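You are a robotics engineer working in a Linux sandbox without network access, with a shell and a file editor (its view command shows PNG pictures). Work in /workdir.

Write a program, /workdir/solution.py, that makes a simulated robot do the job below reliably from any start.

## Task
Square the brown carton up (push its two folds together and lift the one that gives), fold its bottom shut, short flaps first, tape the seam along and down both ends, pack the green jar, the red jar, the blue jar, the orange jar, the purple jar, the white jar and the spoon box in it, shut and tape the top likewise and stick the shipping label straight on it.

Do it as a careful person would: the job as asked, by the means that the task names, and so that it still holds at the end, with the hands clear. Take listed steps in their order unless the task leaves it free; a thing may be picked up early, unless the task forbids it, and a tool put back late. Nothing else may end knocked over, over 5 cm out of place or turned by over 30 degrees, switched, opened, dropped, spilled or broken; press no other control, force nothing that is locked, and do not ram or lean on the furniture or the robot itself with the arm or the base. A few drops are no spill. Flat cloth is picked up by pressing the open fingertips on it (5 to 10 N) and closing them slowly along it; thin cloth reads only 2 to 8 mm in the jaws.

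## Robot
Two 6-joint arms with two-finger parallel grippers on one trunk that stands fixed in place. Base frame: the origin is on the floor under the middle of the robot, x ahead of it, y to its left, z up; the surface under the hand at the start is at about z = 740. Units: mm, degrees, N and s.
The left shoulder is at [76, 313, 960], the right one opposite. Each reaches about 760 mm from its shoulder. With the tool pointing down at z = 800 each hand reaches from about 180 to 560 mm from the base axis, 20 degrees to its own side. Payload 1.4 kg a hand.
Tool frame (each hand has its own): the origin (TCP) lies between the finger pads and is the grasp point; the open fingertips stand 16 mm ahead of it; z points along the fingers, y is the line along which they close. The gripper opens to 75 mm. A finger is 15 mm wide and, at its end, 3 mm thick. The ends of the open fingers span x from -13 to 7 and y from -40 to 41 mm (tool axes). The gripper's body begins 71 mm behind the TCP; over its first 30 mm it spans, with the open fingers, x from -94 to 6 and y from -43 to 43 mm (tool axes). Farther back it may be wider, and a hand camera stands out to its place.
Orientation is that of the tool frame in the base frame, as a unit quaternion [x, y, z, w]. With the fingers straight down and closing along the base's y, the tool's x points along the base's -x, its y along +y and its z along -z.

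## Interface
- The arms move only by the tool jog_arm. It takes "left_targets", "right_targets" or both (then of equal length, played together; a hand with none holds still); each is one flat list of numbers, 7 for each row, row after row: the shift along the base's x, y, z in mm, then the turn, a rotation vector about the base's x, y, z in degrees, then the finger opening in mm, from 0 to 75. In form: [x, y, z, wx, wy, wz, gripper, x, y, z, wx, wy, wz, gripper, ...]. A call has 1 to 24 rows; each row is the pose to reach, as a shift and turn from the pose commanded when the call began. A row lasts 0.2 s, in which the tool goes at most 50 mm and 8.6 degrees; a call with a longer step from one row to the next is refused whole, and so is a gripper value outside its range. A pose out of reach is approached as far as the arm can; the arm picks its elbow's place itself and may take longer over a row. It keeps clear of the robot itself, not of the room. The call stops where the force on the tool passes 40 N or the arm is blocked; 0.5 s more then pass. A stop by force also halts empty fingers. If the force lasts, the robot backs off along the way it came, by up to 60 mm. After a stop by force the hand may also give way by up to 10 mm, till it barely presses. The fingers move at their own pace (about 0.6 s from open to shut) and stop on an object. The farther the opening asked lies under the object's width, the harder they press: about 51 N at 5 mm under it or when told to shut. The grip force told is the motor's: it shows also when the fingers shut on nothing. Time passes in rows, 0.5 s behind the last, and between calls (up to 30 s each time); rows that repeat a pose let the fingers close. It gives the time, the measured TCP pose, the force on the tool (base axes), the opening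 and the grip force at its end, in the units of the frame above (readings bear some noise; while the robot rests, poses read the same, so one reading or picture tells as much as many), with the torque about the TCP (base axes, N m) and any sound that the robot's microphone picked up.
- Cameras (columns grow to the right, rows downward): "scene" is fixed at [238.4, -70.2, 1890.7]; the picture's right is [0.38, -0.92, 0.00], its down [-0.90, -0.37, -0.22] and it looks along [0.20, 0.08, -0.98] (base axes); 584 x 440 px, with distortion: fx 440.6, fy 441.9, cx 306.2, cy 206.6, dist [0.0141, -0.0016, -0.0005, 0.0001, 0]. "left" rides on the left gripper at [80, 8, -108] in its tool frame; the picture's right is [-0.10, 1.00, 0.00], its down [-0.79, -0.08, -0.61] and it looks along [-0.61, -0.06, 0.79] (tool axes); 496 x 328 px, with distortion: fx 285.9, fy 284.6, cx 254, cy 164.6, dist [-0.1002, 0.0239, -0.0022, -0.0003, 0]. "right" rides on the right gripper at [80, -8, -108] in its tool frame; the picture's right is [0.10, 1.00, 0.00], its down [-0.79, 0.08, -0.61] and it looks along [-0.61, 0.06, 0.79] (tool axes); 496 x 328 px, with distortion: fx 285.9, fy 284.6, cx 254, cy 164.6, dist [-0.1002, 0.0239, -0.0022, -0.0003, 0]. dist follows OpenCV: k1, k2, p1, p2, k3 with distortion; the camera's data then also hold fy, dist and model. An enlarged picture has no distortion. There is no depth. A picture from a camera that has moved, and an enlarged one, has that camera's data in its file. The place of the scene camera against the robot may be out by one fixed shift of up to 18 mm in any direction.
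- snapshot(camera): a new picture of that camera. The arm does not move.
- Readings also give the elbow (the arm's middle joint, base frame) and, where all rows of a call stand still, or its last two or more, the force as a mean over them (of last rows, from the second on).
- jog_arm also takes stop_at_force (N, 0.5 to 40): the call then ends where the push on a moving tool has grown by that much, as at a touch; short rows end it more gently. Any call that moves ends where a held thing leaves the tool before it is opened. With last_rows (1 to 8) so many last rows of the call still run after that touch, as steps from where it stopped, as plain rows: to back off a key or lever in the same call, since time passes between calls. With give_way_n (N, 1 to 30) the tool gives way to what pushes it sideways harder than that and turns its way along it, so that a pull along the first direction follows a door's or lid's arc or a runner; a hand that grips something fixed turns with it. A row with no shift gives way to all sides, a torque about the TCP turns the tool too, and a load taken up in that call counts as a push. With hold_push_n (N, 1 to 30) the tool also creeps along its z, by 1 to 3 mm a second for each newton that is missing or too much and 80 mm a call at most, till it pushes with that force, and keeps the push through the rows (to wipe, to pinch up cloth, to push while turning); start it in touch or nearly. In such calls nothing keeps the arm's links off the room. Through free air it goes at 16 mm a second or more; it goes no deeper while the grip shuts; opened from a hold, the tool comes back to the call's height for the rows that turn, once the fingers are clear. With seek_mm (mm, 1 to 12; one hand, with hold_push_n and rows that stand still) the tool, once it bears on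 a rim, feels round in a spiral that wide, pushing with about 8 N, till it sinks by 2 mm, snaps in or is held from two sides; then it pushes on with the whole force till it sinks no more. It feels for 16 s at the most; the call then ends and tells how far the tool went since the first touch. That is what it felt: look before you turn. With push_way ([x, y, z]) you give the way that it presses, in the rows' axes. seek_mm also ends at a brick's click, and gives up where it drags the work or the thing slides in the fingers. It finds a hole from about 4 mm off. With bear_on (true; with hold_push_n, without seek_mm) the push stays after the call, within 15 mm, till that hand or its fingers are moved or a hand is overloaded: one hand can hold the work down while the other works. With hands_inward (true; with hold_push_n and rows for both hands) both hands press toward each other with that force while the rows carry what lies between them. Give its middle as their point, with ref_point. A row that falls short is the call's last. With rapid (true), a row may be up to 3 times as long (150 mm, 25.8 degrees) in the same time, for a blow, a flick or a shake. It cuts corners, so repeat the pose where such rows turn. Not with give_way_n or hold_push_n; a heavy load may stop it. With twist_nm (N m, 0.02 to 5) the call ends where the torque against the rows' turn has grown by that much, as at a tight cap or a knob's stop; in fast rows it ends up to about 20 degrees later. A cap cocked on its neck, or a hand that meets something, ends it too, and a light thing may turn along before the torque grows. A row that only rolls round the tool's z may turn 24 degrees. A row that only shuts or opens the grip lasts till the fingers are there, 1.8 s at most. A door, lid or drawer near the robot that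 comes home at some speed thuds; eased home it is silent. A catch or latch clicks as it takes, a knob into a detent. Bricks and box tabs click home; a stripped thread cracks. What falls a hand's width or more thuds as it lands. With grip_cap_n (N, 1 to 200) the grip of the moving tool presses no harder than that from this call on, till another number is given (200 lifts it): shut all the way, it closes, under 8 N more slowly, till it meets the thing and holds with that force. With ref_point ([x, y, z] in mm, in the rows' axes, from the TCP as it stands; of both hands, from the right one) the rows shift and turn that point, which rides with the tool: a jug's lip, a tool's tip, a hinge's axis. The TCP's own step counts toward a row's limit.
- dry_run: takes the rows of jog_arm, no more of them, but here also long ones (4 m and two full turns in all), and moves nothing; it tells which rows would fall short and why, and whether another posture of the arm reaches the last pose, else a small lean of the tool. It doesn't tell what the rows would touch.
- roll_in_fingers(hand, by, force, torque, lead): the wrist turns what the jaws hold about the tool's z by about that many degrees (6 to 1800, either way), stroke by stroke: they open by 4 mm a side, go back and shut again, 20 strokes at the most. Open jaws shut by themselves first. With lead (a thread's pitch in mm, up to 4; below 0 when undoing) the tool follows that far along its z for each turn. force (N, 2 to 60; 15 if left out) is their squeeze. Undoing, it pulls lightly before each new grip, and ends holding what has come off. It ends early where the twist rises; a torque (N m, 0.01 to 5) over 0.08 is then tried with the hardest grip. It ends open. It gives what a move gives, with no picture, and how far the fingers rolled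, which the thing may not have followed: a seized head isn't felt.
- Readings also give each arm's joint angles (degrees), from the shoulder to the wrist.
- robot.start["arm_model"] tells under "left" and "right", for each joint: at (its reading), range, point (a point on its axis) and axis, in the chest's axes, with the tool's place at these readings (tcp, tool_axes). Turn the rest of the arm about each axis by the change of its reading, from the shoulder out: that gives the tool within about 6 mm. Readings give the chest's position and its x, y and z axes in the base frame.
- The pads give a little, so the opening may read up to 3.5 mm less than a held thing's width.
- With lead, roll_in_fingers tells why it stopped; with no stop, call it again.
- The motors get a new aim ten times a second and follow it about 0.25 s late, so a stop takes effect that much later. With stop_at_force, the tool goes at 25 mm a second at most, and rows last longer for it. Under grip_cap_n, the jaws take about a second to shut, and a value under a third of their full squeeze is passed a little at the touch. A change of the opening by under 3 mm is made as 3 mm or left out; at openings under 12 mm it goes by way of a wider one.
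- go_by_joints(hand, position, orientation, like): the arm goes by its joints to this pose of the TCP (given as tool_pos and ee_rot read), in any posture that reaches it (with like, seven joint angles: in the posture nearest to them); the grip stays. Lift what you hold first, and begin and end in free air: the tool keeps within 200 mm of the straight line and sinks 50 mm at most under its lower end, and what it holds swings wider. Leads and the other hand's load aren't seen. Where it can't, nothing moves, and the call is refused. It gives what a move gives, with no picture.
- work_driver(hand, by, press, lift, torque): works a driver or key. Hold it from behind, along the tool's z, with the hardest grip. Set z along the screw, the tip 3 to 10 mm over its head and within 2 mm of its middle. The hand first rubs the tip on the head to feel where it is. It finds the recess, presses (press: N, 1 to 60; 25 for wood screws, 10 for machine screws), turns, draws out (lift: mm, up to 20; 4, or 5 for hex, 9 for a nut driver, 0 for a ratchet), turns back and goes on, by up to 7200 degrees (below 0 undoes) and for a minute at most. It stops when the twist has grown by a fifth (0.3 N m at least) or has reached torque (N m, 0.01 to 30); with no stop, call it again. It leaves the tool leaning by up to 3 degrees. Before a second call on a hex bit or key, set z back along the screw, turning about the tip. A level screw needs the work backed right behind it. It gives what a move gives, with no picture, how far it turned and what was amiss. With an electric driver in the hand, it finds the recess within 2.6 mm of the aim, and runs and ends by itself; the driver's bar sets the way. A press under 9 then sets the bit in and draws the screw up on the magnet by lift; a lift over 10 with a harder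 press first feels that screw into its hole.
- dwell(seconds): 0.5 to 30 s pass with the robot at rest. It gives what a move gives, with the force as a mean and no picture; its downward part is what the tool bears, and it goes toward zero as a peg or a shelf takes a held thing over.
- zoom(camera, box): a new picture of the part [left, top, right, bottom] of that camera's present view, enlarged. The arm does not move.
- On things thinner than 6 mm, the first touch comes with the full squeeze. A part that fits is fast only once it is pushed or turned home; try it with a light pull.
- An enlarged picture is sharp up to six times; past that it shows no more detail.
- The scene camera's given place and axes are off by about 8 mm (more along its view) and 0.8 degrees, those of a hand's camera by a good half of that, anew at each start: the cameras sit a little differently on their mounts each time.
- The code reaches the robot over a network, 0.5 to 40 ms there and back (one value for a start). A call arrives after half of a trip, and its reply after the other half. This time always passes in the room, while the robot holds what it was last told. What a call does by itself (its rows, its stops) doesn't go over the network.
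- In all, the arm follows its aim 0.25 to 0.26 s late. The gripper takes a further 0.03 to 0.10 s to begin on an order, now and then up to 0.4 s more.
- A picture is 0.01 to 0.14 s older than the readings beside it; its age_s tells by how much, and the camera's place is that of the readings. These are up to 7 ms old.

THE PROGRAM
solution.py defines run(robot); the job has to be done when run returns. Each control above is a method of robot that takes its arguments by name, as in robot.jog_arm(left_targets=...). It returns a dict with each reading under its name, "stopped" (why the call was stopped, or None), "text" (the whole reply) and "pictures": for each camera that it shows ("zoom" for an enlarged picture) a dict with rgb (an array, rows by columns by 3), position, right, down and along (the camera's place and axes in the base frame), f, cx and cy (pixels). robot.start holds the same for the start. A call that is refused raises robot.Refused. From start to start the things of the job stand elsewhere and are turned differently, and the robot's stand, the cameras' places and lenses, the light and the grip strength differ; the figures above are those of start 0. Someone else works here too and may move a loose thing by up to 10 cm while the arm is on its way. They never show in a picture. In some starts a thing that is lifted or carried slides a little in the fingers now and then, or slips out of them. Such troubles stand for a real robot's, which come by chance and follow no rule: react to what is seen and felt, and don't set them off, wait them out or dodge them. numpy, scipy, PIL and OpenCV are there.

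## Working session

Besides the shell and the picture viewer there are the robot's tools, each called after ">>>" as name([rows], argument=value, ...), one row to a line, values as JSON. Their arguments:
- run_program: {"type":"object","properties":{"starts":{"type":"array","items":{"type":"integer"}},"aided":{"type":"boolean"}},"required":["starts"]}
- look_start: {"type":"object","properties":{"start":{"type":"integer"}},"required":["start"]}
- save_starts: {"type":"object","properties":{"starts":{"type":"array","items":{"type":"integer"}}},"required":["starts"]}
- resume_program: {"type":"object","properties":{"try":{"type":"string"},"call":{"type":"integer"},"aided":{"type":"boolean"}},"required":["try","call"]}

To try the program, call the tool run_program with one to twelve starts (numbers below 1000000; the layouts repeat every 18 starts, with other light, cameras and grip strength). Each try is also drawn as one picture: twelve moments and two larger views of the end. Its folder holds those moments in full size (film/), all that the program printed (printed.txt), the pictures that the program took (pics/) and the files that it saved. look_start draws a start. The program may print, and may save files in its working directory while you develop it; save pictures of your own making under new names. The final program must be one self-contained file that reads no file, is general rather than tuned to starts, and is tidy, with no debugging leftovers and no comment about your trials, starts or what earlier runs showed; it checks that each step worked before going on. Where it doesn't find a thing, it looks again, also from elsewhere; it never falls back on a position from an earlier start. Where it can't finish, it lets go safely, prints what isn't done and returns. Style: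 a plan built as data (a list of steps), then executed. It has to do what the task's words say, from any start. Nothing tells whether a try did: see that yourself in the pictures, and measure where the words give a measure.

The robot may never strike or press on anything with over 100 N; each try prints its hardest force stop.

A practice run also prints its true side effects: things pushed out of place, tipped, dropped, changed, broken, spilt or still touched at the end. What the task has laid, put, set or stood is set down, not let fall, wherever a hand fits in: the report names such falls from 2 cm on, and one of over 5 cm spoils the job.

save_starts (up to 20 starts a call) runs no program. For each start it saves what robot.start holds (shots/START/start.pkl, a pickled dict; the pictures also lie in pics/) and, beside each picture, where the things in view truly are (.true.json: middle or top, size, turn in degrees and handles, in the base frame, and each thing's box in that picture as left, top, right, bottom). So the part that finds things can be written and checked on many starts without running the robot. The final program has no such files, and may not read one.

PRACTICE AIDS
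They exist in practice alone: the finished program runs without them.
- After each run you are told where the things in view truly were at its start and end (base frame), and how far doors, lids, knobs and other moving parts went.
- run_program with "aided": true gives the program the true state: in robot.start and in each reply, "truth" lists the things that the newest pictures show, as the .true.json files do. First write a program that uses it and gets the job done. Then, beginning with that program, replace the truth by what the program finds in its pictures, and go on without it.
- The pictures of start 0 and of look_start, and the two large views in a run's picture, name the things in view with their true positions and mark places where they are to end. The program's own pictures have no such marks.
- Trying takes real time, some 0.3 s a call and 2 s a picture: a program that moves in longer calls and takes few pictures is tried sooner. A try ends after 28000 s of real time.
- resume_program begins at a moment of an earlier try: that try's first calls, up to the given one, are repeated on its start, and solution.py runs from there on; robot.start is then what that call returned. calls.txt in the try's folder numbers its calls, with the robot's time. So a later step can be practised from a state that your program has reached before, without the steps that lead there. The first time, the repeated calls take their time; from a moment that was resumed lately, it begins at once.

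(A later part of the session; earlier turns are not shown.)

```bash
cd /workdir; cat src/a_geometry.py src/b_arm.py
```

```text
"""Square, fold, tape, pack and label a shipping carton with two soft-jointed arms.

Lengths are in mm, angles in degrees, forces in N. A pose is a 4 x 4 matrix in the base frame;
most functions also take whole arrays of poses, so that many ways of doing a step can be
compared at once.
"""
import itertools
import re
from collections import namedtuple

import cv2
import numpy as np
from scipy import ndimage, sparse, spatial
from scipy.optimize import least_squares
from scipy.spatial.transform import Rotation


class Trouble(Exception):
    """A step could not be done, or did not have its effect."""


def expect(holds, otherwise):
    if not holds:
        raise Trouble(otherwise)


# ---------------------------------------------------------------------------------------------
# Geometry
# ---------------------------------------------------------------------------------------------

X, Y, Z = np.eye(3)
DOWN = np.diag([-1.0, 1.0, -1.0, 1.0])
TABLE = 740.0


def vec(*parts):
    return np.stack(np.broadcast_arrays(*parts), -1).astype(float)


def sin(angle):
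    return np.sin(np.radians(angle))


def cos(angle):
    return np.cos(np.radians(angle))


def atan2(y, x):
    return np.degrees(np.arctan2(y, x))


def wrap(angle, period=360):
    return (angle + period / 2) % period - period / 2


def norm(v):
    return np.linalg.norm(v, axis=-1)


def unit(v):
    return np.asarray(v, float) / norm(v)[..., None]


def shift(*parts):
    """A pure shift, from a vector or from its three parts."""
    offset = vec(*parts) if len(parts) == 3 else np.asarray(parts[0], float)
    pose = np.broadcast_to(np.eye(4), offset.shape[:-1] + (4, 4)).copy()
    pose[..., :3, 3] = offset
    return pose


def rot(axis, angle):
    """A pure turn about a unit axis."""
    cross = np.zeros((4, 4))
    cross[:3, :3] = np.cross(np.eye(3), axis)
    angle = np.asarray(angle, float)[..., None, None]
    return np.eye(4) + sin(angle) * cross + (1 - cos(angle)) * (cross @ cross)


def twist(numbers):
    """The pose given by a shift and a rotation vector."""
    numbers = np.asarray(numbers, float)
    pose = shift(numbers[..., :3])
    pose[..., :3, :3] = Rotation.from_rotvec(numbers[..., 3:6], degrees=True).as_matrix()
    return pose


def turn_between(a, b):
    """The rotation vector, in base axes, that takes pose a to pose b."""
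    turn = b[..., :3, :3] @ np.swapaxes(a[..., :3, :3], -1, -2)
    return Rotation.from_matrix(turn).as_rotvec(degrees=True)


def blend(a, b, share):
    """The poses at these shares of the straight way from a to b."""
    share = np.asarray(share, float)[..., None]
    pose = twist(np.concatenate([share * np.zeros(3), share * turn_between(a, b)], -1)) @ a
    pose[..., :3, 3] = place(a) + share * (place(b) - place(a))
    return pose


def inv(pose):
    back = np.zeros_like(pose)
    back[..., :3, :3] = np.swapaxes(pose[..., :3, :3], -1, -2)
    back[..., :3, 3] = -np.einsum('...ij,...j->...i', back[..., :3, :3], place(pose))
    back[..., 3, 3] = 1
    return back


def place(pose):
    return pose[..., :3, 3]


def heading(pose):
    return atan2(pose[..., 1, 0], pose[..., 0, 0])


def along(pose, direction):
    return np.einsum('...ij,...j->...i', pose[..., :3, :3], np.asarray(direction, float))


def at(pose, point):
    return along(pose, point) + place(pose)


def on_table(x, y, yaw=0):
    return shift(x, y, TABLE) @ rot(Z, yaw)


def choices(**ranges):
    """All combinations of the named values, as one column of shape (n, 1) for each name."""
    columns = np.array(list(itertools.product(*ranges.values())), float).T[..., None]
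    return namedtuple('Choices', ranges)(*columns)


Solid = namedtuple('Solid', 'pose half rounding', defaults=(0,))


def block(pose, low, high):
    """The solid between two corners given in this frame."""
    low, high = np.asarray(low, float), np.asarray(high, float)
    return Solid(pose @ shift((low + high) / 2), np.abs(high - low) / 2)


def drum(pose, radius, height):
    """An upright cylinder standing on the origin of this frame."""
    return Solid(pose @ shift(0, 0, height / 2), vec(radius, radius, height / 2), radius)


def distance(solid, points):
    """Signed distances of points (..., n, 3) from a solid."""
    local = (points - place(solid.pose)[..., None, :]) @ solid.pose[..., :3, :3]
    x, y, z = np.moveaxis(np.abs(local) - solid.half + solid.rounding * (X + Y), -1, 0)
    side = np.hypot(np.maximum(x, 0), np.maximum(y, 0)) + np.minimum(np.maximum(x, y), 0)
    side -= solid.rounding
    return np.hypot(np.maximum(side, 0), np.maximum(z, 0)) + np.minimum(np.maximum(side, z), 0)


def gap(balls, solids):
    """The least room between balls (..., n, 4: centre and radius) and the solids."""
    least = np.full(balls.shape[:-2], 999.0)
    for solid in solids:
        least = np.minimum(least, (distance(solid, balls[..., :3]) - balls[..., 3]).min(-1))
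    return least


def gap_between(a, b):
    """The least room between two sets of balls."""
    apart = norm(a[..., :, None, :3] - b[..., None, :, :3])
    return (apart - a[..., :, None, 3] - b[..., None, :, 3]).min((-1, -2))


def carried(pose, balls):
    """Balls given in a frame, in the base frame."""
    centres = balls[..., :3] @ np.swapaxes(pose[..., :3, :3], -1, -2) + place(pose)[..., None, :]
    return np.concatenate([centres, np.broadcast_to(balls[..., 3:], centres.shape[:-1] + (1,))], -1)


# ---------------------------------------------------------------------------------------------
# The arms: kinematics and shape
# ---------------------------------------------------------------------------------------------

HANDS = ('left', 'right')
OTHER = {'left': 'right', 'right': 'left'}
SIDE = {'left': -1, 'right': 1}
BASE = {hand: vec(60, -300 * side, 960) for hand, side in SIDE.items()}
JOINT_LOW = vec(-148, -88, 2, -88, 2, -118)
JOINT_HIGH = vec(173, 118, 175, 88, 178, 118)
STIFFNESS = vec(300, 330, 250, 12, 12, 10) * 1000
UPPER_ARM, FOREARM, WRIST, WRIST_TO_TCP = 264, vec(-60, 0, 245), 74, vec(44, 0, 166.3)
LINK_WEIGHTS = ((1, 14.4, (0, 0, 132)), (2, 9.6, (-30, 0, 122)), (3, 4.6, (0, 0, 37)),
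                (4, 3.9, (0, 0, 20)), (5, 6.9, (5, 0, 80)))
FLEX_PER_NM = vec(0, 0.05, 0.07, 0.3, 0.3, 0)
PLAY = vec(0, 0, 0, 0.1, 0.1, 0.2)
TIP = 16
FINGER_PROFILE = ((1.5, 3, -6), (12, 5.6, -15), (23, 8, -25), (36, 12.5, -36), (48, 17, -47),
                  (60, 21, -66), (71, 24, -93))


def joint_axes(hand):
    side = SIDE[hand]
    return np.array([side * Z, Y, Y, Y, side * X, side * Z])


def link_frames(hand, joints):
    """The frames of the six links, each with its origin on its joint."""
    angles = np.moveaxis(joints - vec(0, 0, 0, 0, 90, 0), -1, 0)
    offsets = (BASE[hand], 20 * X, UPPER_ARM * Z, FOREARM, WRIST * Z, 0 * Z)
    frames, frame = [], np.eye(4)
    for offset, axis, angle in zip(offsets, joint_axes(hand), angles):
        frame = frame @ shift(offset) @ rot(axis, angle)
        frames.append(frame)
    return frames


def forward(hand, joints):
    return link_frames(hand, joints)[5] @ shift(WRIST_TO_TCP)


def inverse(hand, pose):
    """The joint angles for a pose; the elbow angle is negative where it is too far away."""
    wrist = at(pose, -WRIST_TO_TCP) - BASE[hand]
    swing = atan2(wrist[..., 1], wrist[..., 0])
    local = rot(Z, -swing) @ pose
    lean = np.degrees(np.arcsin(np.clip(-local[..., 1, 2], -1, 1)))
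    slope = wrap(atan2(local[..., 0, 2], local[..., 2, 2]) - 120) + 120
    roll = heading(rot(X, -lean) @ rot(Y, -slope) @ local)
    out = np.hypot(wrist[..., 0], wrist[..., 1]) - 20 - WRIST * sin(slope)
    up = wrist[..., 2] - WRIST * cos(slope)
    lower, crank = norm(FOREARM), atan2(-FOREARM[0], FOREARM[2])
    cosine = (out ** 2 + up ** 2 - UPPER_ARM ** 2 - lower ** 2) / (2 * UPPER_ARM * lower)
    bend = np.degrees(np.arccos(np.clip(cosine, -1, 1)))
    shoulder = atan2(out, up) - atan2(lower * sin(bend), UPPER_ARM + lower * cos(bend))
    elbow = np.where(cosine < 1, bend + crank, -100 * cosine)
    side = SIDE[hand]
    return vec(side * swing, shoulder, elbow, slope - shoulder - elbow, 90 + side * lean, side * roll)


def joint_room(joints):
    """Degrees left before the nearest joint limit; a nearly straight elbow counts as one."""
    room = np.minimum(joints - JOINT_LOW, JOINT_HIGH - joints)
    return np.minimum(room.min(-1), (joints[..., 2] - 22) / 2)


def joint_torques(hand, frames, point, force, link=5):
    """What a force at a point of this link does to each joint, in N mm."""
    torques = [(along(frame, axis) * np.cross(point - place(frame), force)).sum(-1) * (n <= link)
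               for n, (frame, axis) in enumerate(zip(frames, joint_axes(hand)))]
    return vec(*torques)


def flex(hand, joints):
    """How far the arm's own weight bends the joints beyond their readings."""
    frames = link_frames(hand, joints)
    torque = sum(joint_torques(hand, frames, at(frames[link], middle), -weight * Z, link)
                 for link, weight, middle in LINK_WEIGHTS) / 1000
    return FLEX_PER_NM * torque + PLAY * np.tanh(torque / 0.1)


def finger_shape():
    """Balls that fill one finger, its inner face at y = 0; the first two are its tip."""
    return np.array([(x, thick / 2, TIP - depth, thick / 2)
                     for depth, thick, back in FINGER_PROFILE
                     for x in np.linspace(7 - thick / 2, back + thick / 2, 2 + int(depth ** 0.5 / 2.4))])


def finger_edges():
    """Points along the four edges of one finger."""
    depths, thick, back = np.array(FINGER_PROFILE).T
    return np.array([(x, y, TIP - depth) for depth in range(0, 72, 4)
                     for x in (7, np.interp(depth, depths, back)) for y in (0, np.interp(depth, depths, thick))])


FINGER, FINGER_EDGES = finger_shape(), finger_edges()
HAND_BODY = np.array(
    [(x, y, -80, 14) for x in (-81, -56, -31, -6) for y in (-29, 0, 29)]
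    + [(x, y, z, 2) for x in (-93, 6) for y in (-41, 41) for z in (-72, -90)]
    + [(-44, 0, z, 29) for z in (-110, -145, -180)] + [(-85, 0, -104, 14)]
    + [(x, 0, -127, 8) for x in (0, 20, 40, 60)] + [(90, 0, -125, 24)], float)
LINK_SHAPES = {1: np.array([(0, 0, z, 42) for z in (90, 180, 264)], float),
               2: np.array([(-60, 0, z, 42) for z in (10, 70, 130, 190, 245)], float),
               3: np.array([(-40, 0, 30, 38), (-65, 0, 74, 40)], float)}


def finger_balls(opening, first=0):
    """Both fingers in the tool frame, from ball number `first` on."""
    one = FINGER[first:] + np.asarray(opening, float)[..., None, None] * vec(0, 0.5, 0, 0)
    return np.concatenate([one, one * vec(1, -1, 1, 1)], -2)


def body_balls(hand, joints):
    """The arm and the hand without its fingers."""
    frames = link_frames(hand, joints)
    parts = [carried(frames[link], shape) for link, shape in LINK_SHAPES.items()]
    return np.concatenate(parts + [carried(frames[5] @ shift(WRIST_TO_TCP), HAND_BODY)], -2)


def arm_balls(hand, pose, opening):
    fingers = carried(pose, finger_balls(opening))
    return np.concatenate([body_balls(hand, inverse(hand, pose)), fingers], -2)
```

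```bash
cd /workdir; cat src/c_motion.py
```

```text
# ---------------------------------------------------------------------------------------------
# Moving the arms. Aims are true poses; the errors of the readings and the give of the soft
# joints under a load or a wanted push are made up for in the commands.
# ---------------------------------------------------------------------------------------------

Aim = namedtuple('Aim', 'pose opening force', defaults=(None, (0, 0, 0)))
Option = namedtuple('Option', 'merit number way opening')
Load = namedtuple('Load', 'weight middle balls')
NO_LOAD = Load(0, 0 * Z, np.zeros((0, 4)))
ROWS_PER_CALL, ROW_SHIFT, ROW_TURN = 24, 48, 8.3
HOME = vec(-10, -5, 95, 70, 90, 0)
TRUNK = [block(np.eye(4), (-200, -490, 780), (156, 490, 856)), drum(shift(-80, 0, 850), 68, 1000)]
MOUNTS = [drum(shift(base - 110 * Z), 56, 162) for base in BASE.values()]


class Arm:
    """One arm: what it reads, what it was told, and how its readings err."""

    def __init__(self, hand, reply):
        self.hand = hand
        self.joint_error, self.base_error, self.camera_error = np.zeros(6), np.zeros(3), np.zeros(6)
        self.load, self.contact, self.trim = NO_LOAD, TIP * Z, np.zeros(6)
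        self.read(reply)
        self.opening = self.width
        self.accept()

    def read(self, reply):
        self.joints = np.delete(np.array(reply[self.hand + '_joint angles'], float), 2)
        self.reading = shift(reply[self.hand + '_tool_pos'])
        self.reading[:3, :3] = Rotation.from_quat(reply[self.hand + '_ee_rot']).as_matrix()
        self.width = reply[self.hand + '_width']

    def accept(self):
        """After a stop the robot takes the measured pose as the commanded one."""
        self.command, self.aim, self.force = self.reading, self.pose, np.zeros(3)

    @property
    def pose(self):
        rounding = place(self.reading) - place(forward(self.hand, self.joints))
        joints = self.joints + self.joint_error + flex(self.hand, self.joints)
        return shift(self.base_error + rounding) @ forward(self.hand, joints)

    def joints_for(self, pose):
        return inverse(self.hand, shift(-self.base_error) @ pose) - self.joint_error

    def pose_for(self, joints):
        return shift(self.base_error) @ forward(self.hand, joints + self.joint_error)

    def lead(self, joints, force):
        """How far the command must lead the joints to bear the load and push with this force."""
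        frames = link_frames(self.hand, joints)
        tool = frames[5] @ shift(WRIST_TO_TCP)
        torque = (joint_torques(self.hand, frames, at(tool, self.contact), force)
                  + joint_torques(self.hand, frames, at(tool, self.load.middle), self.load.weight * Z))
        return np.degrees(torque / STIFFNESS)

    def command_for(self, pose, force):
        joints = self.joints_for(pose)
        joints = joints - flex(self.hand, joints) + self.trim
        joints = joints + self.lead(joints, force)
        if (joints < JOINT_LOW).any() or (joints > JOINT_HIGH).any():
            raise Trouble(f'the {self.hand} arm cannot reach')
        return forward(self.hand, joints)

    def push(self):
        """The force that the contact point exerts, from how far the joints trail the command."""
        idle = self.lead(self.joints, np.zeros(3))
        trail = inverse(self.hand, self.command) - self.trim - self.joints - idle
        return np.linalg.lstsq((self.lead(self.joints, np.eye(3)) - idle).T, trail, rcond=None)[0]

    def trunk_room(self, joints):
        """The room from the trunk as the robot itself reckons it, by its readings."""
        return gap(arm_balls(self.hand, forward(self.hand, joints), 75)[..., 3:, :], TRUNK + MOUNTS) - 14

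    def balls(self, pose=None, opening=None):
        pose = self.aim if pose is None else pose
        own = arm_balls(self.hand, pose, self.opening if opening is None else opening)
        return np.concatenate([own, carried(pose, self.load.balls)], -2)


class Cell:
    """The robot in its room."""

    def __init__(self, robot):
        self.robot = robot
        self.arms = {hand: Arm(hand, robot.start) for hand in HANDS}
        self.things = {'table': [block(np.eye(4), (-300, -1500, 600), (1500, 1500, TABLE))], 'robot': TRUNK}

    def call(self, control, **arguments):
        reply = getattr(self.robot, control)(**arguments)
        if 'left_joint angles' in reply:
            for arm in self.arms.values():
                arm.read(reply)
        return reply

    def set_box(self, pose=None, upper=None, lower=None):
        self.box = self.box if pose is None else pose
        self.upper, self.lower = upper or self.upper, lower or self.lower
        self.things['carton'] = box_solids(self.box, self.upper, self.lower)

    def set_item(self, name, pose):
        self.items[name], self.things[name] = pose, item_solids(name, pose)

    def bare(self, points):
        return (points[..., 0] > 240) & (points[..., 1] < 330)

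    def solids(self, *without):
        return [solid for name, parts in self.things.items() if name not in without for solid in parts]

    def move(self, speed=30, hold=0, stop_at_force=None, **ways):
        """Takes each named hand through its aims, in step with the other, at `speed` mm a row.

        Tells whether a touch ended the move; any other stop is trouble.
        """
        ways = {hand: [way] if isinstance(way, Aim) else list(way) for hand, way in ways.items()}
        now = {hand: Aim(self.arms[hand].aim, self.arms[hand].opening, self.arms[hand].force)
               for hand in ways}
        rows = []
        for aims in zip(*ways.values()):
            goal = {hand: Aim(now[hand].pose if aim.pose is None else aim.pose,
                              now[hand].opening if aim.opening is None else aim.opening,
                              np.asarray(aim.force, float)) for hand, aim in zip(ways, aims)}
            count = max(max(norm(place(goal[hand].pose) - place(now[hand].pose)) / speed,
                            norm(turn_between(now[hand].pose, goal[hand].pose)) / min(7.5, speed / 3),
                            norm(goal[hand].force - now[hand].force) / 4, 1) for hand in ways)
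            for share in np.linspace(0, 1, int(count + 0.99) + 1)[1:]:
                rows.append({hand: Aim(blend(now[hand].pose, goal[hand].pose, share), goal[hand].opening,
                                       now[hand].force + share * (goal[hand].force - now[hand].force))
                             for hand in ways})
            now = goal
        return self.play(rows + rows[-1:] * hold, stop_at_force)

    def play(self, rows, stop_at_force=None):
        """Sends rows of aims to the robot, adding rows wherever a step would be too long."""
        hands = list(rows[0])
        commands, last = [], {hand: self.arms[hand].command for hand in hands}
        for row in rows:
            goal = {hand: self.arms[hand].command_for(aim.pose, aim.force) for hand, aim in row.items()}
            count = max(max(norm(place(goal[hand]) - place(last[hand])) / ROW_SHIFT,
                            norm(turn_between(last[hand], goal[hand])) / ROW_TURN) for hand in hands)
            commands += [(row, {hand: blend(last[hand], goal[hand], share) for hand in hands})
                         for share in np.linspace(0, 1, int(count) + 2)[1:]]
            last = goal
        options = {'stop_at_force': stop_at_force} if stop_at_force else {}
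        for first in range(0, len(commands), ROWS_PER_CALL):
            part = commands[first:first + ROWS_PER_CALL]
            for hand in hands:
                start = self.arms[hand].command
                options[hand + '_targets'] = [
                    float(number) for row, poses in part for number in
                    (*place(poses[hand] - start), *turn_between(start, poses[hand]), row[hand].opening)]
            reply = self.call('jog_arm', **options)
            row, poses = part[-1]
            for hand in hands:
                arm = self.arms[hand]
                (arm.aim, arm.opening, arm.force), arm.command = row[hand], poses[hand]
            if reply['stopped'] or re.search('commanded pose is now|out of reach', reply['text']):
                for hand in hands:
                    self.arms[hand].accept()
                if stop_at_force and 'limit' not in str(reply['stopped']):
                    return True
                raise Trouble(reply['stopped'] or 'an arm fell short of its aim')
        return False

    def felt(self, hand):
        """The mean force that a resting hand exerts on its surroundings, less what it carries."""
        reply = self.call('dwell', seconds=0.6)
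        return -np.array(reply[hand + '_mean force']) - self.arms[hand].load.weight * Z

    def press(self, hand, direction, force, most=20):
        """Creeps on in this direction until the hand presses with the force; tells how far it went."""
        arm, gone = self.arms[hand], 0
        while gone < most and (missing := force - self.felt(hand) @ direction) > 0:
            step = np.clip(missing / 3, 0.7, 2)
            gone += step
            self.move(**{hand: Aim(shift(step * direction) @ arm.aim, None, arm.force)})
        return gone

    def grip(self, hand, opening):
        arm = self.arms[hand]
        self.move(hold=3, **{hand: Aim(None, opening, arm.force)})
        return arm.width

    def room(self, hand, poses, opening, without=(), touched=(), pushed=()):
        """Joint room (degrees) and free room (mm) of ways (n, k, 4, 4) for one hand.

        Things named in `without` are left out. The fingertips may reach the solids in `touched`,
        the whole fingers those in `pushed`.
        """
        arm = self.arms[hand]
        joints = arm.joints_for(poses)
        joint = joint_room(joints).min(-1)
        free, good = np.full(len(poses), -99.0), joint > 0
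        poses, opening = poses[good], np.broadcast_to(opening, poses.shape[:2])[good]
        body = np.concatenate([body_balls(hand, inverse(hand, poses)), carried(poses, arm.load.balls)], -2)
        solids = self.solids('table', *without)
        near = list(touched) + self.things['table']
        free[good] = np.min([gap(body, [*solids, *near, *pushed]), gap(carried(poses, finger_balls(opening)), solids),
                             3 * gap(carried(poses, finger_balls(opening, 6)), near),
                             arm.trunk_room(joints[good])], 0).min(-1)
        return joint, free

    def options(self, hand, poses, opening, cost=0, **scene):
        """The feasible ones of several ways (n, k, 4, 4) for one hand, the best first."""
        merits = merit(*self.room(hand, poses, opening, **scene)) - np.ravel(cost)
        opening = np.broadcast_to(opening, poses.shape[:2])
        return [Option(merits[n], n, poses[n], opening[n])
                for n in np.argsort(-merits)[:40] if np.isfinite(merits[n])]

    def pair(self, left=None, right=None):
        """The best options for two hands that keep apart, and their merit; a hand with none stands still."""
        options = {hand: given if given is not None else
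                   [Option(2, 0, self.arms[hand].aim[None], self.arms[hand].opening)]
                   for hand, given in zip(HANDS, (left, right))}
        balls = {hand: [self.arms[hand].balls(option.way, option.opening) for option in options[hand]]
                 for hand in HANDS}
        sums = sorted(((a.merit + b.merit, i, j) for i, a in enumerate(options['left'])
                       for j, b in enumerate(options['right'])), reverse=True)
        top, picks = -np.inf, None
        for total, i, j in sums[:600]:
            if total <= top:
                break
            apart = gap_between(balls['left'][i], balls['right'][j]).min()
            if apart > 6 and (score := total - max(0, 1 - apart / 25)) > top:
                top, picks = score, {'left': options['left'][i], 'right': options['right'][j]}
        return top, picks

    def choose(self, hand, poses, opening, cost=0, **scene):
        """The best of several ways for one hand, with the other standing still."""
        return best([self.pair(**{hand: self.options(hand, poses, opening, cost, **scene)})])[hand]

    def travel(self, hand, pose, opening=None, without=()):
        """Takes a hand to a pose by a way that keeps clear of everything known."""
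        arm = self.arms[hand]
        opening = arm.opening if opening is None else opening
        solids, other = self.solids(*without), self.arms[OTHER[hand]].balls()

        def clearance(joints):
            balls = arm.balls(arm.pose_for(joints), max(opening, arm.opening))
            return np.min([gap(balls, solids), gap_between(balls, other) - 10, arm.trunk_room(joints)], 0)

        ends = np.array([arm.aim, pose])
        raised = shift(0, 0, vec(0, 50, 110, 190))[:, None] @ ends
        nodes = arm.joints_for(raised.reshape(-1, 4, 4))
        spread = np.random.default_rng(0).normal(0, 25, (90, 6))
        nodes = np.vstack([nodes, HOME, (nodes[0] + nodes[1] + HOME) / 3 + spread,
                           nodes[:2].repeat(15, 0) + spread[:30] / 2])
        nodes = nodes[(joint_room(nodes) > 4) | (np.arange(len(nodes)) < 2)]
        for wanted in (30, 15, 5):
            corners = find_way(nodes, clearance, wanted)
            if corners is not None:
                break
        else:
            raise Trouble(f'no free way for the {hand} arm')
        rows = []
        for a, b in zip(corners, corners[1:]):
            poses = arm.pose_for(np.linspace(a, b, 20))
            count = max(norm(np.diff(place(poses), axis=0)).max() / (25 if arm.load.weight else 40),
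                        norm(turn_between(poses[:-1], poses[1:])).max() / 7.5) * 19
            poses = arm.pose_for(np.linspace(a, b, int(count) + 2)[1:])
            rows += [{hand: Aim(step, opening, np.zeros(3))} for step in (*poses, poses[-1])]
        self.play(rows)

    def go_home(self, *hands):
        for hand in hands:
            self.travel(hand, self.arms[hand].pose_for(HOME))


def find_way(nodes, clearance, wanted):
    """The shortest chain of joint-space nodes from node 0 to node 1 that has enough room.

    Near the two ends, which may lie close to things, the room only has to grow steadily.
    """
    weights = vec(1, 1, 1, 0.5, 0.5, 0.3)
    lengths = norm((nodes[:, None] - nodes) * weights) + 10
    at_ends, checked = clearance(nodes[:2]) - 3, set()
    for _ in range(150):
        total, before = sparse.csgraph.dijkstra(lengths, indices=1, return_predecessors=True)
        if not np.isfinite(total[0]):
            return None
        chain = [0]
        while chain[-1] != 1:
            chain.append(before[chain[-1]])
        for a, b in zip(chain, chain[1:]):
            if (a, b) in checked:
                continue
            steps = np.linspace(nodes[a], nodes[b], int(lengths[a, b] / 1.5))
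            from_ends = norm((steps[:, None] - nodes[:2]) * weights)
            if (clearance(steps) < np.minimum(wanted, (at_ends + from_ends).min(-1))).any():
                lengths[a, b] = lengths[b, a] = np.inf
                break
            checked.add((a, b))
        else:
            return nodes[chain]
    return None


def merit(joint, free):
    """How good a way with this joint room and free room is; about 2 where both are ample."""
    score = np.minimum(joint / 12, 1) + np.minimum(free / 15, 1)
    score = score + (np.minimum(joint, 30) + np.minimum(free, 40)) / 300
    return np.where((joint > 3) & (free > 0), score, -np.inf)


def best(scored):
    """The plan with the highest merit among (merit, plan) pairs."""
    top, plan = max(scored, key=lambda entry: entry[0], default=(-np.inf, None))
    if not np.isfinite(top):
        raise Trouble('there is no room for the hands')
    return plan
```

```bash
cd /workdir; cat src/d_carton.py src/m_fold.py
```

```text
# ---------------------------------------------------------------------------------------------
# The carton's shape
# ---------------------------------------------------------------------------------------------

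LONG, SHORT, CARD, FLAP = 220, 150, 3.5, 75
LONG_WALL, SHORT_WALL = 91, 84
HALF_FLAT = LONG_WALL / 2 + FLAP
SPRING_BACK, OVERFOLD = 46, 134
SHORT_FLAPS, LONG_FLAPS = (0, 2), (1, 3)
UPRIGHT, SHUT = (0, 0, 0, 0), (90, 90, 90, 90)


def right_fold(angle):
    """The rising fold of a sleeve that lies on a long wall, whose middle is the origin."""
    return vec(0, -LONG / 2 - SHORT * cos(angle), CARD + SHORT * sin(angle))


def sleeve_solids(base, angle):
    """The four sides, flaps included, of a lying sleeve that is opened by this angle."""
    low, top = base @ shift(0, -LONG / 2, CARD), base @ shift(right_fold(angle))
    across = shift(0, LONG, 0)
    return [block(low, (-HALF_FLAT, 0, -CARD), (HALF_FLAT, LONG, 0)),
            block(top, (-HALF_FLAT, 0, 0), (HALF_FLAT, LONG, CARD)),
            block(low @ rot(X, -angle), (-HALF_FLAT, -SHORT, -CARD), (HALF_FLAT, 0, 0)),
            block(low @ across @ rot(X, -angle), (-HALF_FLAT, -SHORT, 0), (HALF_FLAT, 0, CARD))]


def hinge(box, side):
    """The frame of an upper flap's crease: x along it, y inward, z along the unfolded flap.

    A box's frame lies in its middle, x along the seam, z up; side 0 is the one at +x.
    """
    out, up = (SHORT, LONG_WALL) if side in LONG_FLAPS else (LONG, SHORT_WALL)
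    return box @ rot(Z, 90 * side) @ shift(out / 2, 0, up / 2) @ rot(Z, 90)


def flap_solid(box, side, angle):
    half = (LONG if side in LONG_FLAPS else SHORT) / 2 - CARD
    return block(hinge(box, side) @ rot(X, -np.asarray(angle)), (-half, -CARD, 0), (half, 0, FLAP))


def wall_solid(box, side):
    half, height = (LONG / 2, LONG_WALL) if side in LONG_FLAPS else (SHORT / 2, SHORT_WALL)
    return block(hinge(box, side), (-half, -CARD, -height), (half, 0, 0))


def box_solids(box, upper=UPRIGHT, lower=UPRIGHT):
    return ([flap_solid(box, side, upper[side]) for side in range(4)]
            + [wall_solid(box, side) for side in range(4)]
            + [flap_solid(box @ rot(X, 180), side, lower[side]) for side in range(4)])


def box_outline(above, below):
    """Small balls along the edges of a box that reaches this far above and below its middle."""
    grid = choices(x=np.linspace(-1, 1, 7), y=np.linspace(-1, 1, 5), z=np.linspace(-1, 1, 7))
    points = np.hstack(grid)
    points = points[(np.abs(points) == 1).sum(-1) >= 2]
    x, y, z = points.T
    return vec(x * (LONG / 2 + CARD), y * (SHORT / 2 + CARD), (above - below + z * (above + below)) / 2, 0)


# ---------------------------------------------------------------------------------------------
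# Squaring, turning and folding the carton
# ---------------------------------------------------------------------------------------------

# Stages of squaring: opening angle, squeezing force, slide to the right, lift of the left fold.
SQUEEZE = ((2, 0, 0, 0), (2, 19, 0, 0), (8, 19, 0, 0), (16, 17, 0, 0), (30, 13, 0, 0), (40, 9, 0, 4),
           (50, 7, 0, 14), (60, 5.5, 0, 26), (70, 4.5, 60, 28), (80, 4, 130, 28), (90, 3.5, 130, 16),
           (100, 3, 130, 5))
CAGE = 34
PRESS_SPOTS = (-100, -85, -70, -57, -33, -17, 0, 17, 33, 57, 70, 85, 100)


def inset(x):
    """How far the edge of the flat sleeve stands back at this place: the flaps are narrower."""
    return CARD * (np.abs(x) > LONG_WALL / 2)


def cage_point(angle, lean):
    """Where the lower fingertip goes: on the fold at first, later with the corner between the jaws."""
    share = np.clip((angle - 30) / 40, 0, 1)
    rise = 0.7 + share * (CARD - CAGE * sin(lean) - 0.7)
    steep = np.maximum(angle, 70)
    return right_fold(angle) + vec(0, -share * (CARD + rise * cos(steep)) / sin(steep), rise)


def square_up(cell, base):
    """Opens the flat sleeve, carries it clear of the jars and over-folds it so that it stays square.

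    `base` is the frame of its lower long wall, y toward the left fold. Returns its new frame.
    """
    left, right = cell.arms['left'], cell.arms['right']
    angle, force, slide, lift = np.array(SQUEEZE, float).T
    bases = base @ shift(0, -slide - LONG / 2, 0) @ rot(X, atan2(lift, LONG)) @ shift(0, LONG / 2, 0)
    rest = base @ shift(0, -slide[-1], 0)
    sleeve = sleeve_solids(bases, angle)
    early = np.clip((60 - angle) / 30, 0, 1)

    c = choices(x=PRESS_SPOTS, lean=(24, 30), late=(36, 48), out=(0, 14), spin=(0, 25, 50))
    lean = c.lean + (c.late - c.lean) * np.clip((angle - 55) / 35, 0, 1)
    attitude = rot(X, -lean) @ rot(Y, -c.out) @ rot(Z, c.spin) @ DOWN
    corners = vec(np.array([-5, -5, 6, 6]), np.array([-3, 3, -3, 3]), TIP)
    tips = along(attitude[:, :1], corners)
    lead = np.exp(-tips[..., 1:2]) / np.exp(-tips[..., 1:2]).sum(1, keepdims=True)
    contact = (lead * corners).sum(1, keepdims=True)
    height = np.maximum(2.8, 0.7 + along(attitude[:, :1], contact)[..., 2] - tips[..., 2].min(1, keepdims=True))
    lefts = shift(at(bases, vec(c.x, LONG / 2 - inset(c.x) * early, height)) - place(base)) @ base
    lefts = lefts @ attitude @ shift(-contact)
    cost = np.abs(c.x + 10) / 150 + (height - 2.8) / 3
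    n = best(option[:2] for option in cell.options('left', lefts, 0, cost, without=['carton'], touched=sleeve))
    left.contact, left_x = contact[n, 0], c.x[n, 0]
    left_way = lefts[n]

    c = choices(x=PRESS_SPOTS, lean=(16, 22), out=(0, 8, 16))
    right.contact = vec(-3, -CAGE / 2, TIP)
    attitude = rot(X, c.lean) @ rot(Y, -c.out) @ DOWN @ shift(-right.contact)
    rights = bases @ shift(cage_point(angle, c.lean) + vec(c.x, inset(c.x) * early, 0)) @ attitude
    over = np.array([100, 110, 120, 128, OVERFOLD])
    overs = rest @ shift(cage_point(over, c.lean) + vec(c.x, 0, 0)) @ attitude
    joint, free = cell.room('right', rights, CAGE, without=['carton'])
    joint = np.minimum(joint, joint_room(right.joints_for(overs)).min(-1))
    cost = np.abs(c.x - left_x) / 150 + np.abs(c.x + 10) / 300 + c.out / 100
    n = best(zip(merit(joint, free) - cost.ravel(), itertools.count()))
    right_way, over_way = rights[n], overs[n]

    line = unit(at(left_way, left.contact) - at(right_way, right.contact)) * force[:, None]
    outward = along(base, Y)

    def stand(away, up=(0, 0)):
        return {'left': Aim(shift(away * outward + up[0] * Z) @ left_way[0], 0),
                'right': Aim(shift(-away * outward + up[1] * Z) @ right_way[0], CAGE)}

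    def squeeze(*stages, up=(0, 0)):
        cell.move(speed=14, hold=1,
                  left=[Aim(shift(up[0] * Z) @ left_way[k], 0, -line[k]) for k in stages],
                  right=[Aim(shift(up[1] * Z) @ right_way[k], CAGE, line[k]) for k in stages])
        return norm(at(left.pose, left.contact) - at(right.pose, right.contact))

    for hand, aim in stand(6, (70, 70)).items():
        cell.travel(hand, aim.pose, aim.opening)
    for up in ((0, 0), (-0.5, -1.5), (0, 1.5), (1.5, 0), (1.5, 3), (0, -3)):
        cell.move(speed=18, hold=1, **stand(6, up))
        cell.move(hold=1, **stand(-1.5, up))
        shut = squeeze(1, up=up); cell.st()
        if squeeze(2, 3, 4, up=up) < shut - 5 or 'FAKE' in globals():
            break
        squeeze(3, 2, 1, 0, up=up)
    else:
        raise Trouble('the sleeve did not open')
    squeeze(5, 6, 7); cell.st(); cell.ang()
    squeeze(8, 9); cell.st(); cell.ang()
    squeeze(10, 11); cell.st(); cell.ang()
    cell.move(hold=1, right=Aim(None, CAGE, line[-1] - 3 * Z))
    cell.move(left=[Aim(shift(along(base, step)) @ left_way[-1]) for step in ((0, 25, 30), (0, 100, 130))])
    cell.move(speed=14, right=[Aim(pose, CAGE, -Z) for pose in over_way[1:]])
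    cell.press('right', -Z, 7)
    cell.call('dwell', seconds=4)
    cell.move(speed=14, right=[Aim(shift(0, 0, 3) @ pose) for pose in (*over_way[-2::-1], right_way[-2])]
              + [Aim(shift(along(base, (0, -25, 45))) @ right_way[-2])])
    left.contact = right.contact = TIP * Z
    cell.things['carton'] = sleeve_solids(rest, 90)
    return rest


HUG = 7


def carry_way(cell, start, goal):
    """The poses of a carried box, and of the frame in which the hands pinch it.

    A box that is tipped over is set on its edge and pivots the last part between the fingertips.
    """
    above, below = (LONG_WALL / 2 + max(CARD, FLAP * cos(flaps[1])) for flaps in (cell.upper, cell.lower))
    outline = box_outline(above, below)
    tipping = wrap(atan2(*goal[2, 1:3]) - atan2(*start[2, 1:3]))
    pinch = shift(0, 0, (above - below) / 7 if abs(tipping) > 45 else 25 * start[2, 2])
    balance = atan2((goal @ pinch)[2, 3] - TABLE, (start @ pinch)[2, 3] - TABLE)
    pivots = tipping / 90 * (68 - balance) * np.linspace(1, 0, 4)
    landing = goal @ rot(X, -pivots)
    edge = outline[carried(landing[0], outline)[:, 2].argmin(), :3]
    landing = shift(at(goal, edge) - at(landing, edge)) @ landing
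    flight = blend(start, landing[0], np.linspace(0, 1, 5))
    flight = shift(0, 0, TABLE + 18 - carried(flight, outline)[..., 2].min(-1)) @ flight
    boxes = np.array([start, *flight, *landing])
    return boxes, boxes @ pinch @ rot(X, np.r_[np.zeros(6), pivots - pivots[0]])


def hug_end(hand, way):
    """Which end wall of the box is this hand's: +1 or -1 along its x."""
    return 1 if (along(way[3], X) @ Y > 0) == (hand == 'left') else -1


def hug_options(cell, hand, boxes, pinches):
    """Ways for the edge of a hand's shut fingertips to press on its end wall all along a carry."""
    end = hug_end(hand, boxes)
    c = choices(spin=range(0, 360, 10), tilt=(-56, -46, -32, 32, 46, 56))
    grasp = (shift(end * (LONG / 2 + CARD), 0, 0) @ rot(Y, -90 * end) @ rot(Z, c.spin) @ rot(X, c.tilt)
             @ shift(-1, -3 * np.sign(c.tilt), -TIP))
    off = shift(18 * end, 0, 0)
    poses = np.array([pinches[0] @ off, *pinches, pinches[-1] @ off]) @ grasp
    return cell.options(hand, poses, 0, without=['carton'],
                        touched=box_solids(np.array([boxes[0], *boxes, boxes[-1]]), cell.upper, cell.lower))


def plan_carry(cell, start, goal):
    """The merit of a carry, and the box's way with the best pair of grips."""
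    boxes, pinches = carry_way(cell, start, goal)
    score, grips = cell.pair(*(hug_options(cell, hand, boxes, pinches) for hand in HANDS))
    return score, (boxes, grips)


def carry(cell, goal, squeeze=HUG):
    """Takes the box between the fingertips of both hands to another pose on the table."""
    way, grips = best([plan_carry(cell, cell.box, goal)])
    print([(grips[h].merit.round(2), grips[h].way[0][:3, 2], grips[h].way[-1][:3, 2]) for h in HANDS])
    for hand in HANDS:
        cell.travel(hand, grips[hand].way[0], 0)
    aims = {hand: [Aim(pose, 0, -squeeze * hug_end(hand, way) * along(box, X))
                   for pose, box in zip(grips[hand].way[1:], way)] for hand in HANDS}
    cell.move(speed=12, **{hand: [Aim(aims[hand][0].pose), aims[hand][0]] for hand in HANDS})
    for part in (slice(1, 3), slice(3, 6), slice(6, None)):
        cell.move(speed=18, hold=1, **{hand: aims[hand][part] for hand in HANDS})
        cell.st('carried'); cell.snap('scene'); cell.ang()
    cell.move(speed=15, **{hand: [Aim(pose) for pose in grips[hand].way[-2:]] for hand in HANDS})
    cell.set_box(goal)


def flap_ways(box, side, angles, offset=0, face=1, opening=0, radius=48, stances=None):
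    """Ways for a fingertip to push one flap through these angles, and their costs; each begins off the flap.

    It pushes on the outer face (`face` 1) or the inner one (-1). Open fingers straddle the wall.
    """
    flaps = rot(X, -np.array([angles[0], *angles], float))
    c = stances or choices(spin=range(0, 360, 180 if opening else 30), lean=range(-30, 46, 15),
                           tilt=range(-45, 46, 15), yaw=(0,))
    finger = vec(1, np.where(c.spin < 180, 1, -1), 1)
    edges = finger * (FINGER_EDGES + opening / 2 * Y)
    edges = edges if opening else np.concatenate([edges, edges * vec(1, -1, 1)], 1)
    skin = -CARD * (face > 0)
    poses = (shift(at(flaps, vec(offset, skin, radius))) @ rot(Z, c.yaw) @ rot(X, face * c.lean) @ rot(Y, c.tilt)
             @ rot(Z, c.spin) @ DOWN @ shift(-finger * vec(1, opening / 2, TIP)))
    local = at((inv(flaps) @ poses)[:, :, None], edges[:, None])
    sunk = np.where(local[..., 2] < FLAP, face * (local[..., 1] - skin), 0).max(-1)
    back = sunk + 16 * (np.arange(len(flaps)) == 0)
    cost = norm(vec(c.lean, c.tilt, c.yaw)).ravel() / 300 + sunk.max(-1) / 60
    return hinge(box, side) @ shift(-face * back[..., None] * along(flaps, Y)) @ poses, cost


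def flap_options(cell, hand, poses, opening, cost, moving, own):
    """The feasible ones of such ways, with the flaps `moving` by them, the hand's `own` among these."""
    solids = box_solids(cell.box, [moving.get(side, angle) for side, angle in enumerate(cell.upper)])[:8]
    return cell.options(hand, poses, opening, cost, without=['carton'], pushed=[solids[side] for side in own],
                        touched=[solid for side, solid in enumerate(solids) if side not in own])


def sides_by_hand(box, sides):
    """Which of two opposite flaps each hand takes."""
    left_first = place(hinge(box, sides[0]))[1] > place(hinge(box, sides[1]))[1]
    return dict(zip(HANDS, sides if left_first else sides[::-1]))


def plan_flaps(cell, pair, angles, **how):
    """Ways for both hands to push two opposite flaps at once, in line with each other."""
    moving, plans = {side: np.array([angles[0], *angles]) for side in pair}, []
    for offset in (0, -35, 35):
        options = {}
        for hand, side in sides_by_hand(cell.box, pair).items():
            poses, cost = flap_ways(cell.box, side, angles, offset if side < 2 else -offset, **how)
            options[hand] = flap_options(cell, hand, poses, how.get('opening', 0), cost, moving, [side])
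        score, ways = cell.pair(**options)
        plans.append((score - abs(offset) / 150, ways))
    return max(plans, key=lambda plan: plan[0])


def flap_aims(cell, side, poses, angles, force):
    """The aims that take a flap through these angles; it resists more the farther it is bent."""
    angles = np.array(angles, float)
    face = np.sign(angles[-1] - angles[0])
    pushes = face * force * np.clip(face * (angles - cell.upper[side]) / 35, 0, 1)
    normals = along(hinge(cell.box, side) @ rot(X, -angles), Y)
    return [Aim(pose, None, push * normal) for pose, push, normal in zip(poses, pushes, normals)]


def push_flaps(cell, pair, angles, rest, force, **how):
    """Both hands push two opposite flaps through these angles, and let them spring back.

    A flap that is well ahead of the other goes first and is held down, to keep the box in place.
    """
    sides, ways = sides_by_hand(cell.box, pair), best([plan_flaps(cell, pair, angles, **how)])
    for hand in HANDS:
        cell.travel(hand, ways[hand].way[0], ways[hand].opening[0])
    aims = {hand: flap_aims(cell, sides[hand], ways[hand].way[1:], angles, force) for hand in HANDS}
    for hand in HANDS:
        if cell.upper[sides[hand]] > cell.upper[sides[OTHER[hand]]] + 30:
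            cell.move(speed=14, **{hand: [*aims.pop(hand), Aim(None, None, -16 * Z)]}); cell.st('anchor'); cell.snap('scene'); cell.ang()
    cell.move(speed=12, hold=6, **aims)
    cell.st('pushed'); cell.ang()
    back = [k + 1 for k, angle in enumerate(angles) if how.get('face', 1) * (angle - rest) > -15][::-1]
    cell.move(speed=14, **{hand: [*map(Aim, ways[hand].way[back]), Aim(shift(0, 0, 60) @ ways[hand].way[back[-1]])]
                           for hand in HANDS})
    cell.set_box(upper=[rest if side in pair else angle for side, angle in enumerate(cell.upper)])


# One hand can hold both short flaps: its fingertips on the far one, the roots of its fingers on the
# near one. Stages of getting there: way from the near crease, height, and the hand's lean.
BRIDGING, BRIDGE_SPAN = ((110, 3, 30), (160, 3, 30), (162, -6, 42)), 118
FOLDING_SHORT, FOLDING_LONG = (15, 40, 65, 85, 96), (0, 8, 16, 25, 35, 48, 62, 75, 90)
TRAPPED = 6


def plan_tuck(cell):
    """Ways for one hand to bridge the short flaps, and for the other to help and then fold a long flap."""
    sides, plans = sides_by_hand(cell.box, SHORT_FLAPS), []
    angles = (cell.upper[0], *FOLDING_SHORT)
    folding = np.array([angles[0], *angles] + [97] * len(BRIDGING))
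    way, height, lean = np.array(BRIDGING, float).T
    for hand, long in itertools.product(HANDS, LONG_FLAPS):
        helper, crease = OTHER[hand], hinge(cell.box, sides[hand])
        toward = np.sign(at(inv(crease), place(hinge(cell.box, long)))[0])
        c = choices(spin=(270,), lean=lean[:1], tilt=(0,), yaw=toward * np.array((-4, 0, 6, 12)))
        offset = -25 * toward - BRIDGE_SPAN * sin(c.yaw)
        poses, cost = flap_ways(cell.box, sides[hand], angles, offset, radius=55, stances=c)
        bridge = (crease @ shift(offset, way, CARD + height) @ rot(Z, c.yaw) @ rot(X, lean) @ rot(Z, c.spin)
                  @ DOWN @ shift(5, 0, -TIP))
        moving = {side: folding for side in SHORT_FLAPS}
        bridges = flap_options(cell, hand, np.concatenate([poses, bridge], 1), 0, cost, moving, SHORT_FLAPS)
        poses, cost = flap_ways(cell.box, sides[helper], angles, -32 * toward, radius=45)
        holds = flap_options(cell, helper, poses[:, np.minimum(range(len(folding)), len(angles))], 0, cost,
                             moving, [sides[helper]])
        score, ways = cell.pair(**{hand: bridges, helper: holds})
        if ways:
            moving = {0: 90, 2: 90, long: np.array([0, *FOLDING_LONG])}
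            poses, cost = flap_ways(cell.box, long, FOLDING_LONG, radius=62)
            still = cell.arms[hand].balls(ways[hand].way[-1], 0)
            apart = gap_between(arm_balls(helper, poses[:, :TRAPPED + 1:2], 0), still).min(-1)
            cost = cost + np.where(apart > 4, np.maximum(0, 1 - apart / 25), np.inf)
            plans += [(score + push.merit, (hand, long, ways, push))
                      for push in flap_options(cell, helper, poses, 0, cost, moving, [long])[:1]]
    return max(plans, key=lambda plan: plan[0], default=(-np.inf, None))


def tuck_flaps(cell):
    """Folds the short flaps over the goods and traps them under one long flap."""
    bridger, long, ways, push = best([plan_tuck(cell)])
    helper, angles = OTHER[bridger], (cell.upper[0], *FOLDING_SHORT)
    print(bridger, long, [(w.merit.round(2), w.way[0][:3, 2], w.way[0][:3, 0]) for w in (*ways.values(), push)])
    for hand in HANDS:
        cell.travel(hand, ways[hand].way[0], 0)
    cell.move(speed=12, hold=1, **{hand: flap_aims(cell, side, ways[hand].way[1:], angles, 3.5)
                                   for hand, side in sides_by_hand(cell.box, SHORT_FLAPS).items()})
    cell.st(); cell.snap('scene'); cell.ang()
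    cell.move(speed=12, hold=1, **{bridger: [Aim(pose, 0, -force * Z)
                                            for pose, force in zip(ways[bridger].way[-3:], (1, 1, 4))]})
    cell.st(); cell.snap('scene'); cell.ang()
    cell.set_box(upper=(90, 0, 90, 0))
    cell.move(speed=14, **{helper: [Aim(None), Aim(shift(0, 0, 50) @ ways[helper].way[-1])]})
    cell.travel(helper, push.way[0]); cell.st(); cell.snap('scene'); cell.ang()
    aims = [aim._replace(force=aim.force * (0.55, 0.55, 1) - norm(aim.force) * 0.3 * Z) for aim in flap_aims(cell, long, push.way[1:], FOLDING_LONG, 6)]
    cell.move(speed=10, hold=1, **{helper: aims[:TRAPPED]}); cell.st(); cell.snap('scene'); cell.ang()
    cell.move(speed=14, **{bridger: [Aim(None), Aim(shift(0, 0, 100) @ ways[bridger].way[-1])]})
    cell.snap('scene'); cell.ang()
    cell.go_home(bridger)
    cell.move(speed=10, hold=6, **{helper: aims[TRAPPED:]}); cell.st(); cell.snap('scene'); cell.ang()
    cell.move(speed=14, **{helper: [*map(Aim, push.way[:TRAPPED - 2:-1]), Aim(shift(0, 0, 60) @ push.way[TRAPPED])]})
    cell.set_box(upper=[90 if side in SHORT_FLAPS else 51 * (side == long) for side in range(4)])
```

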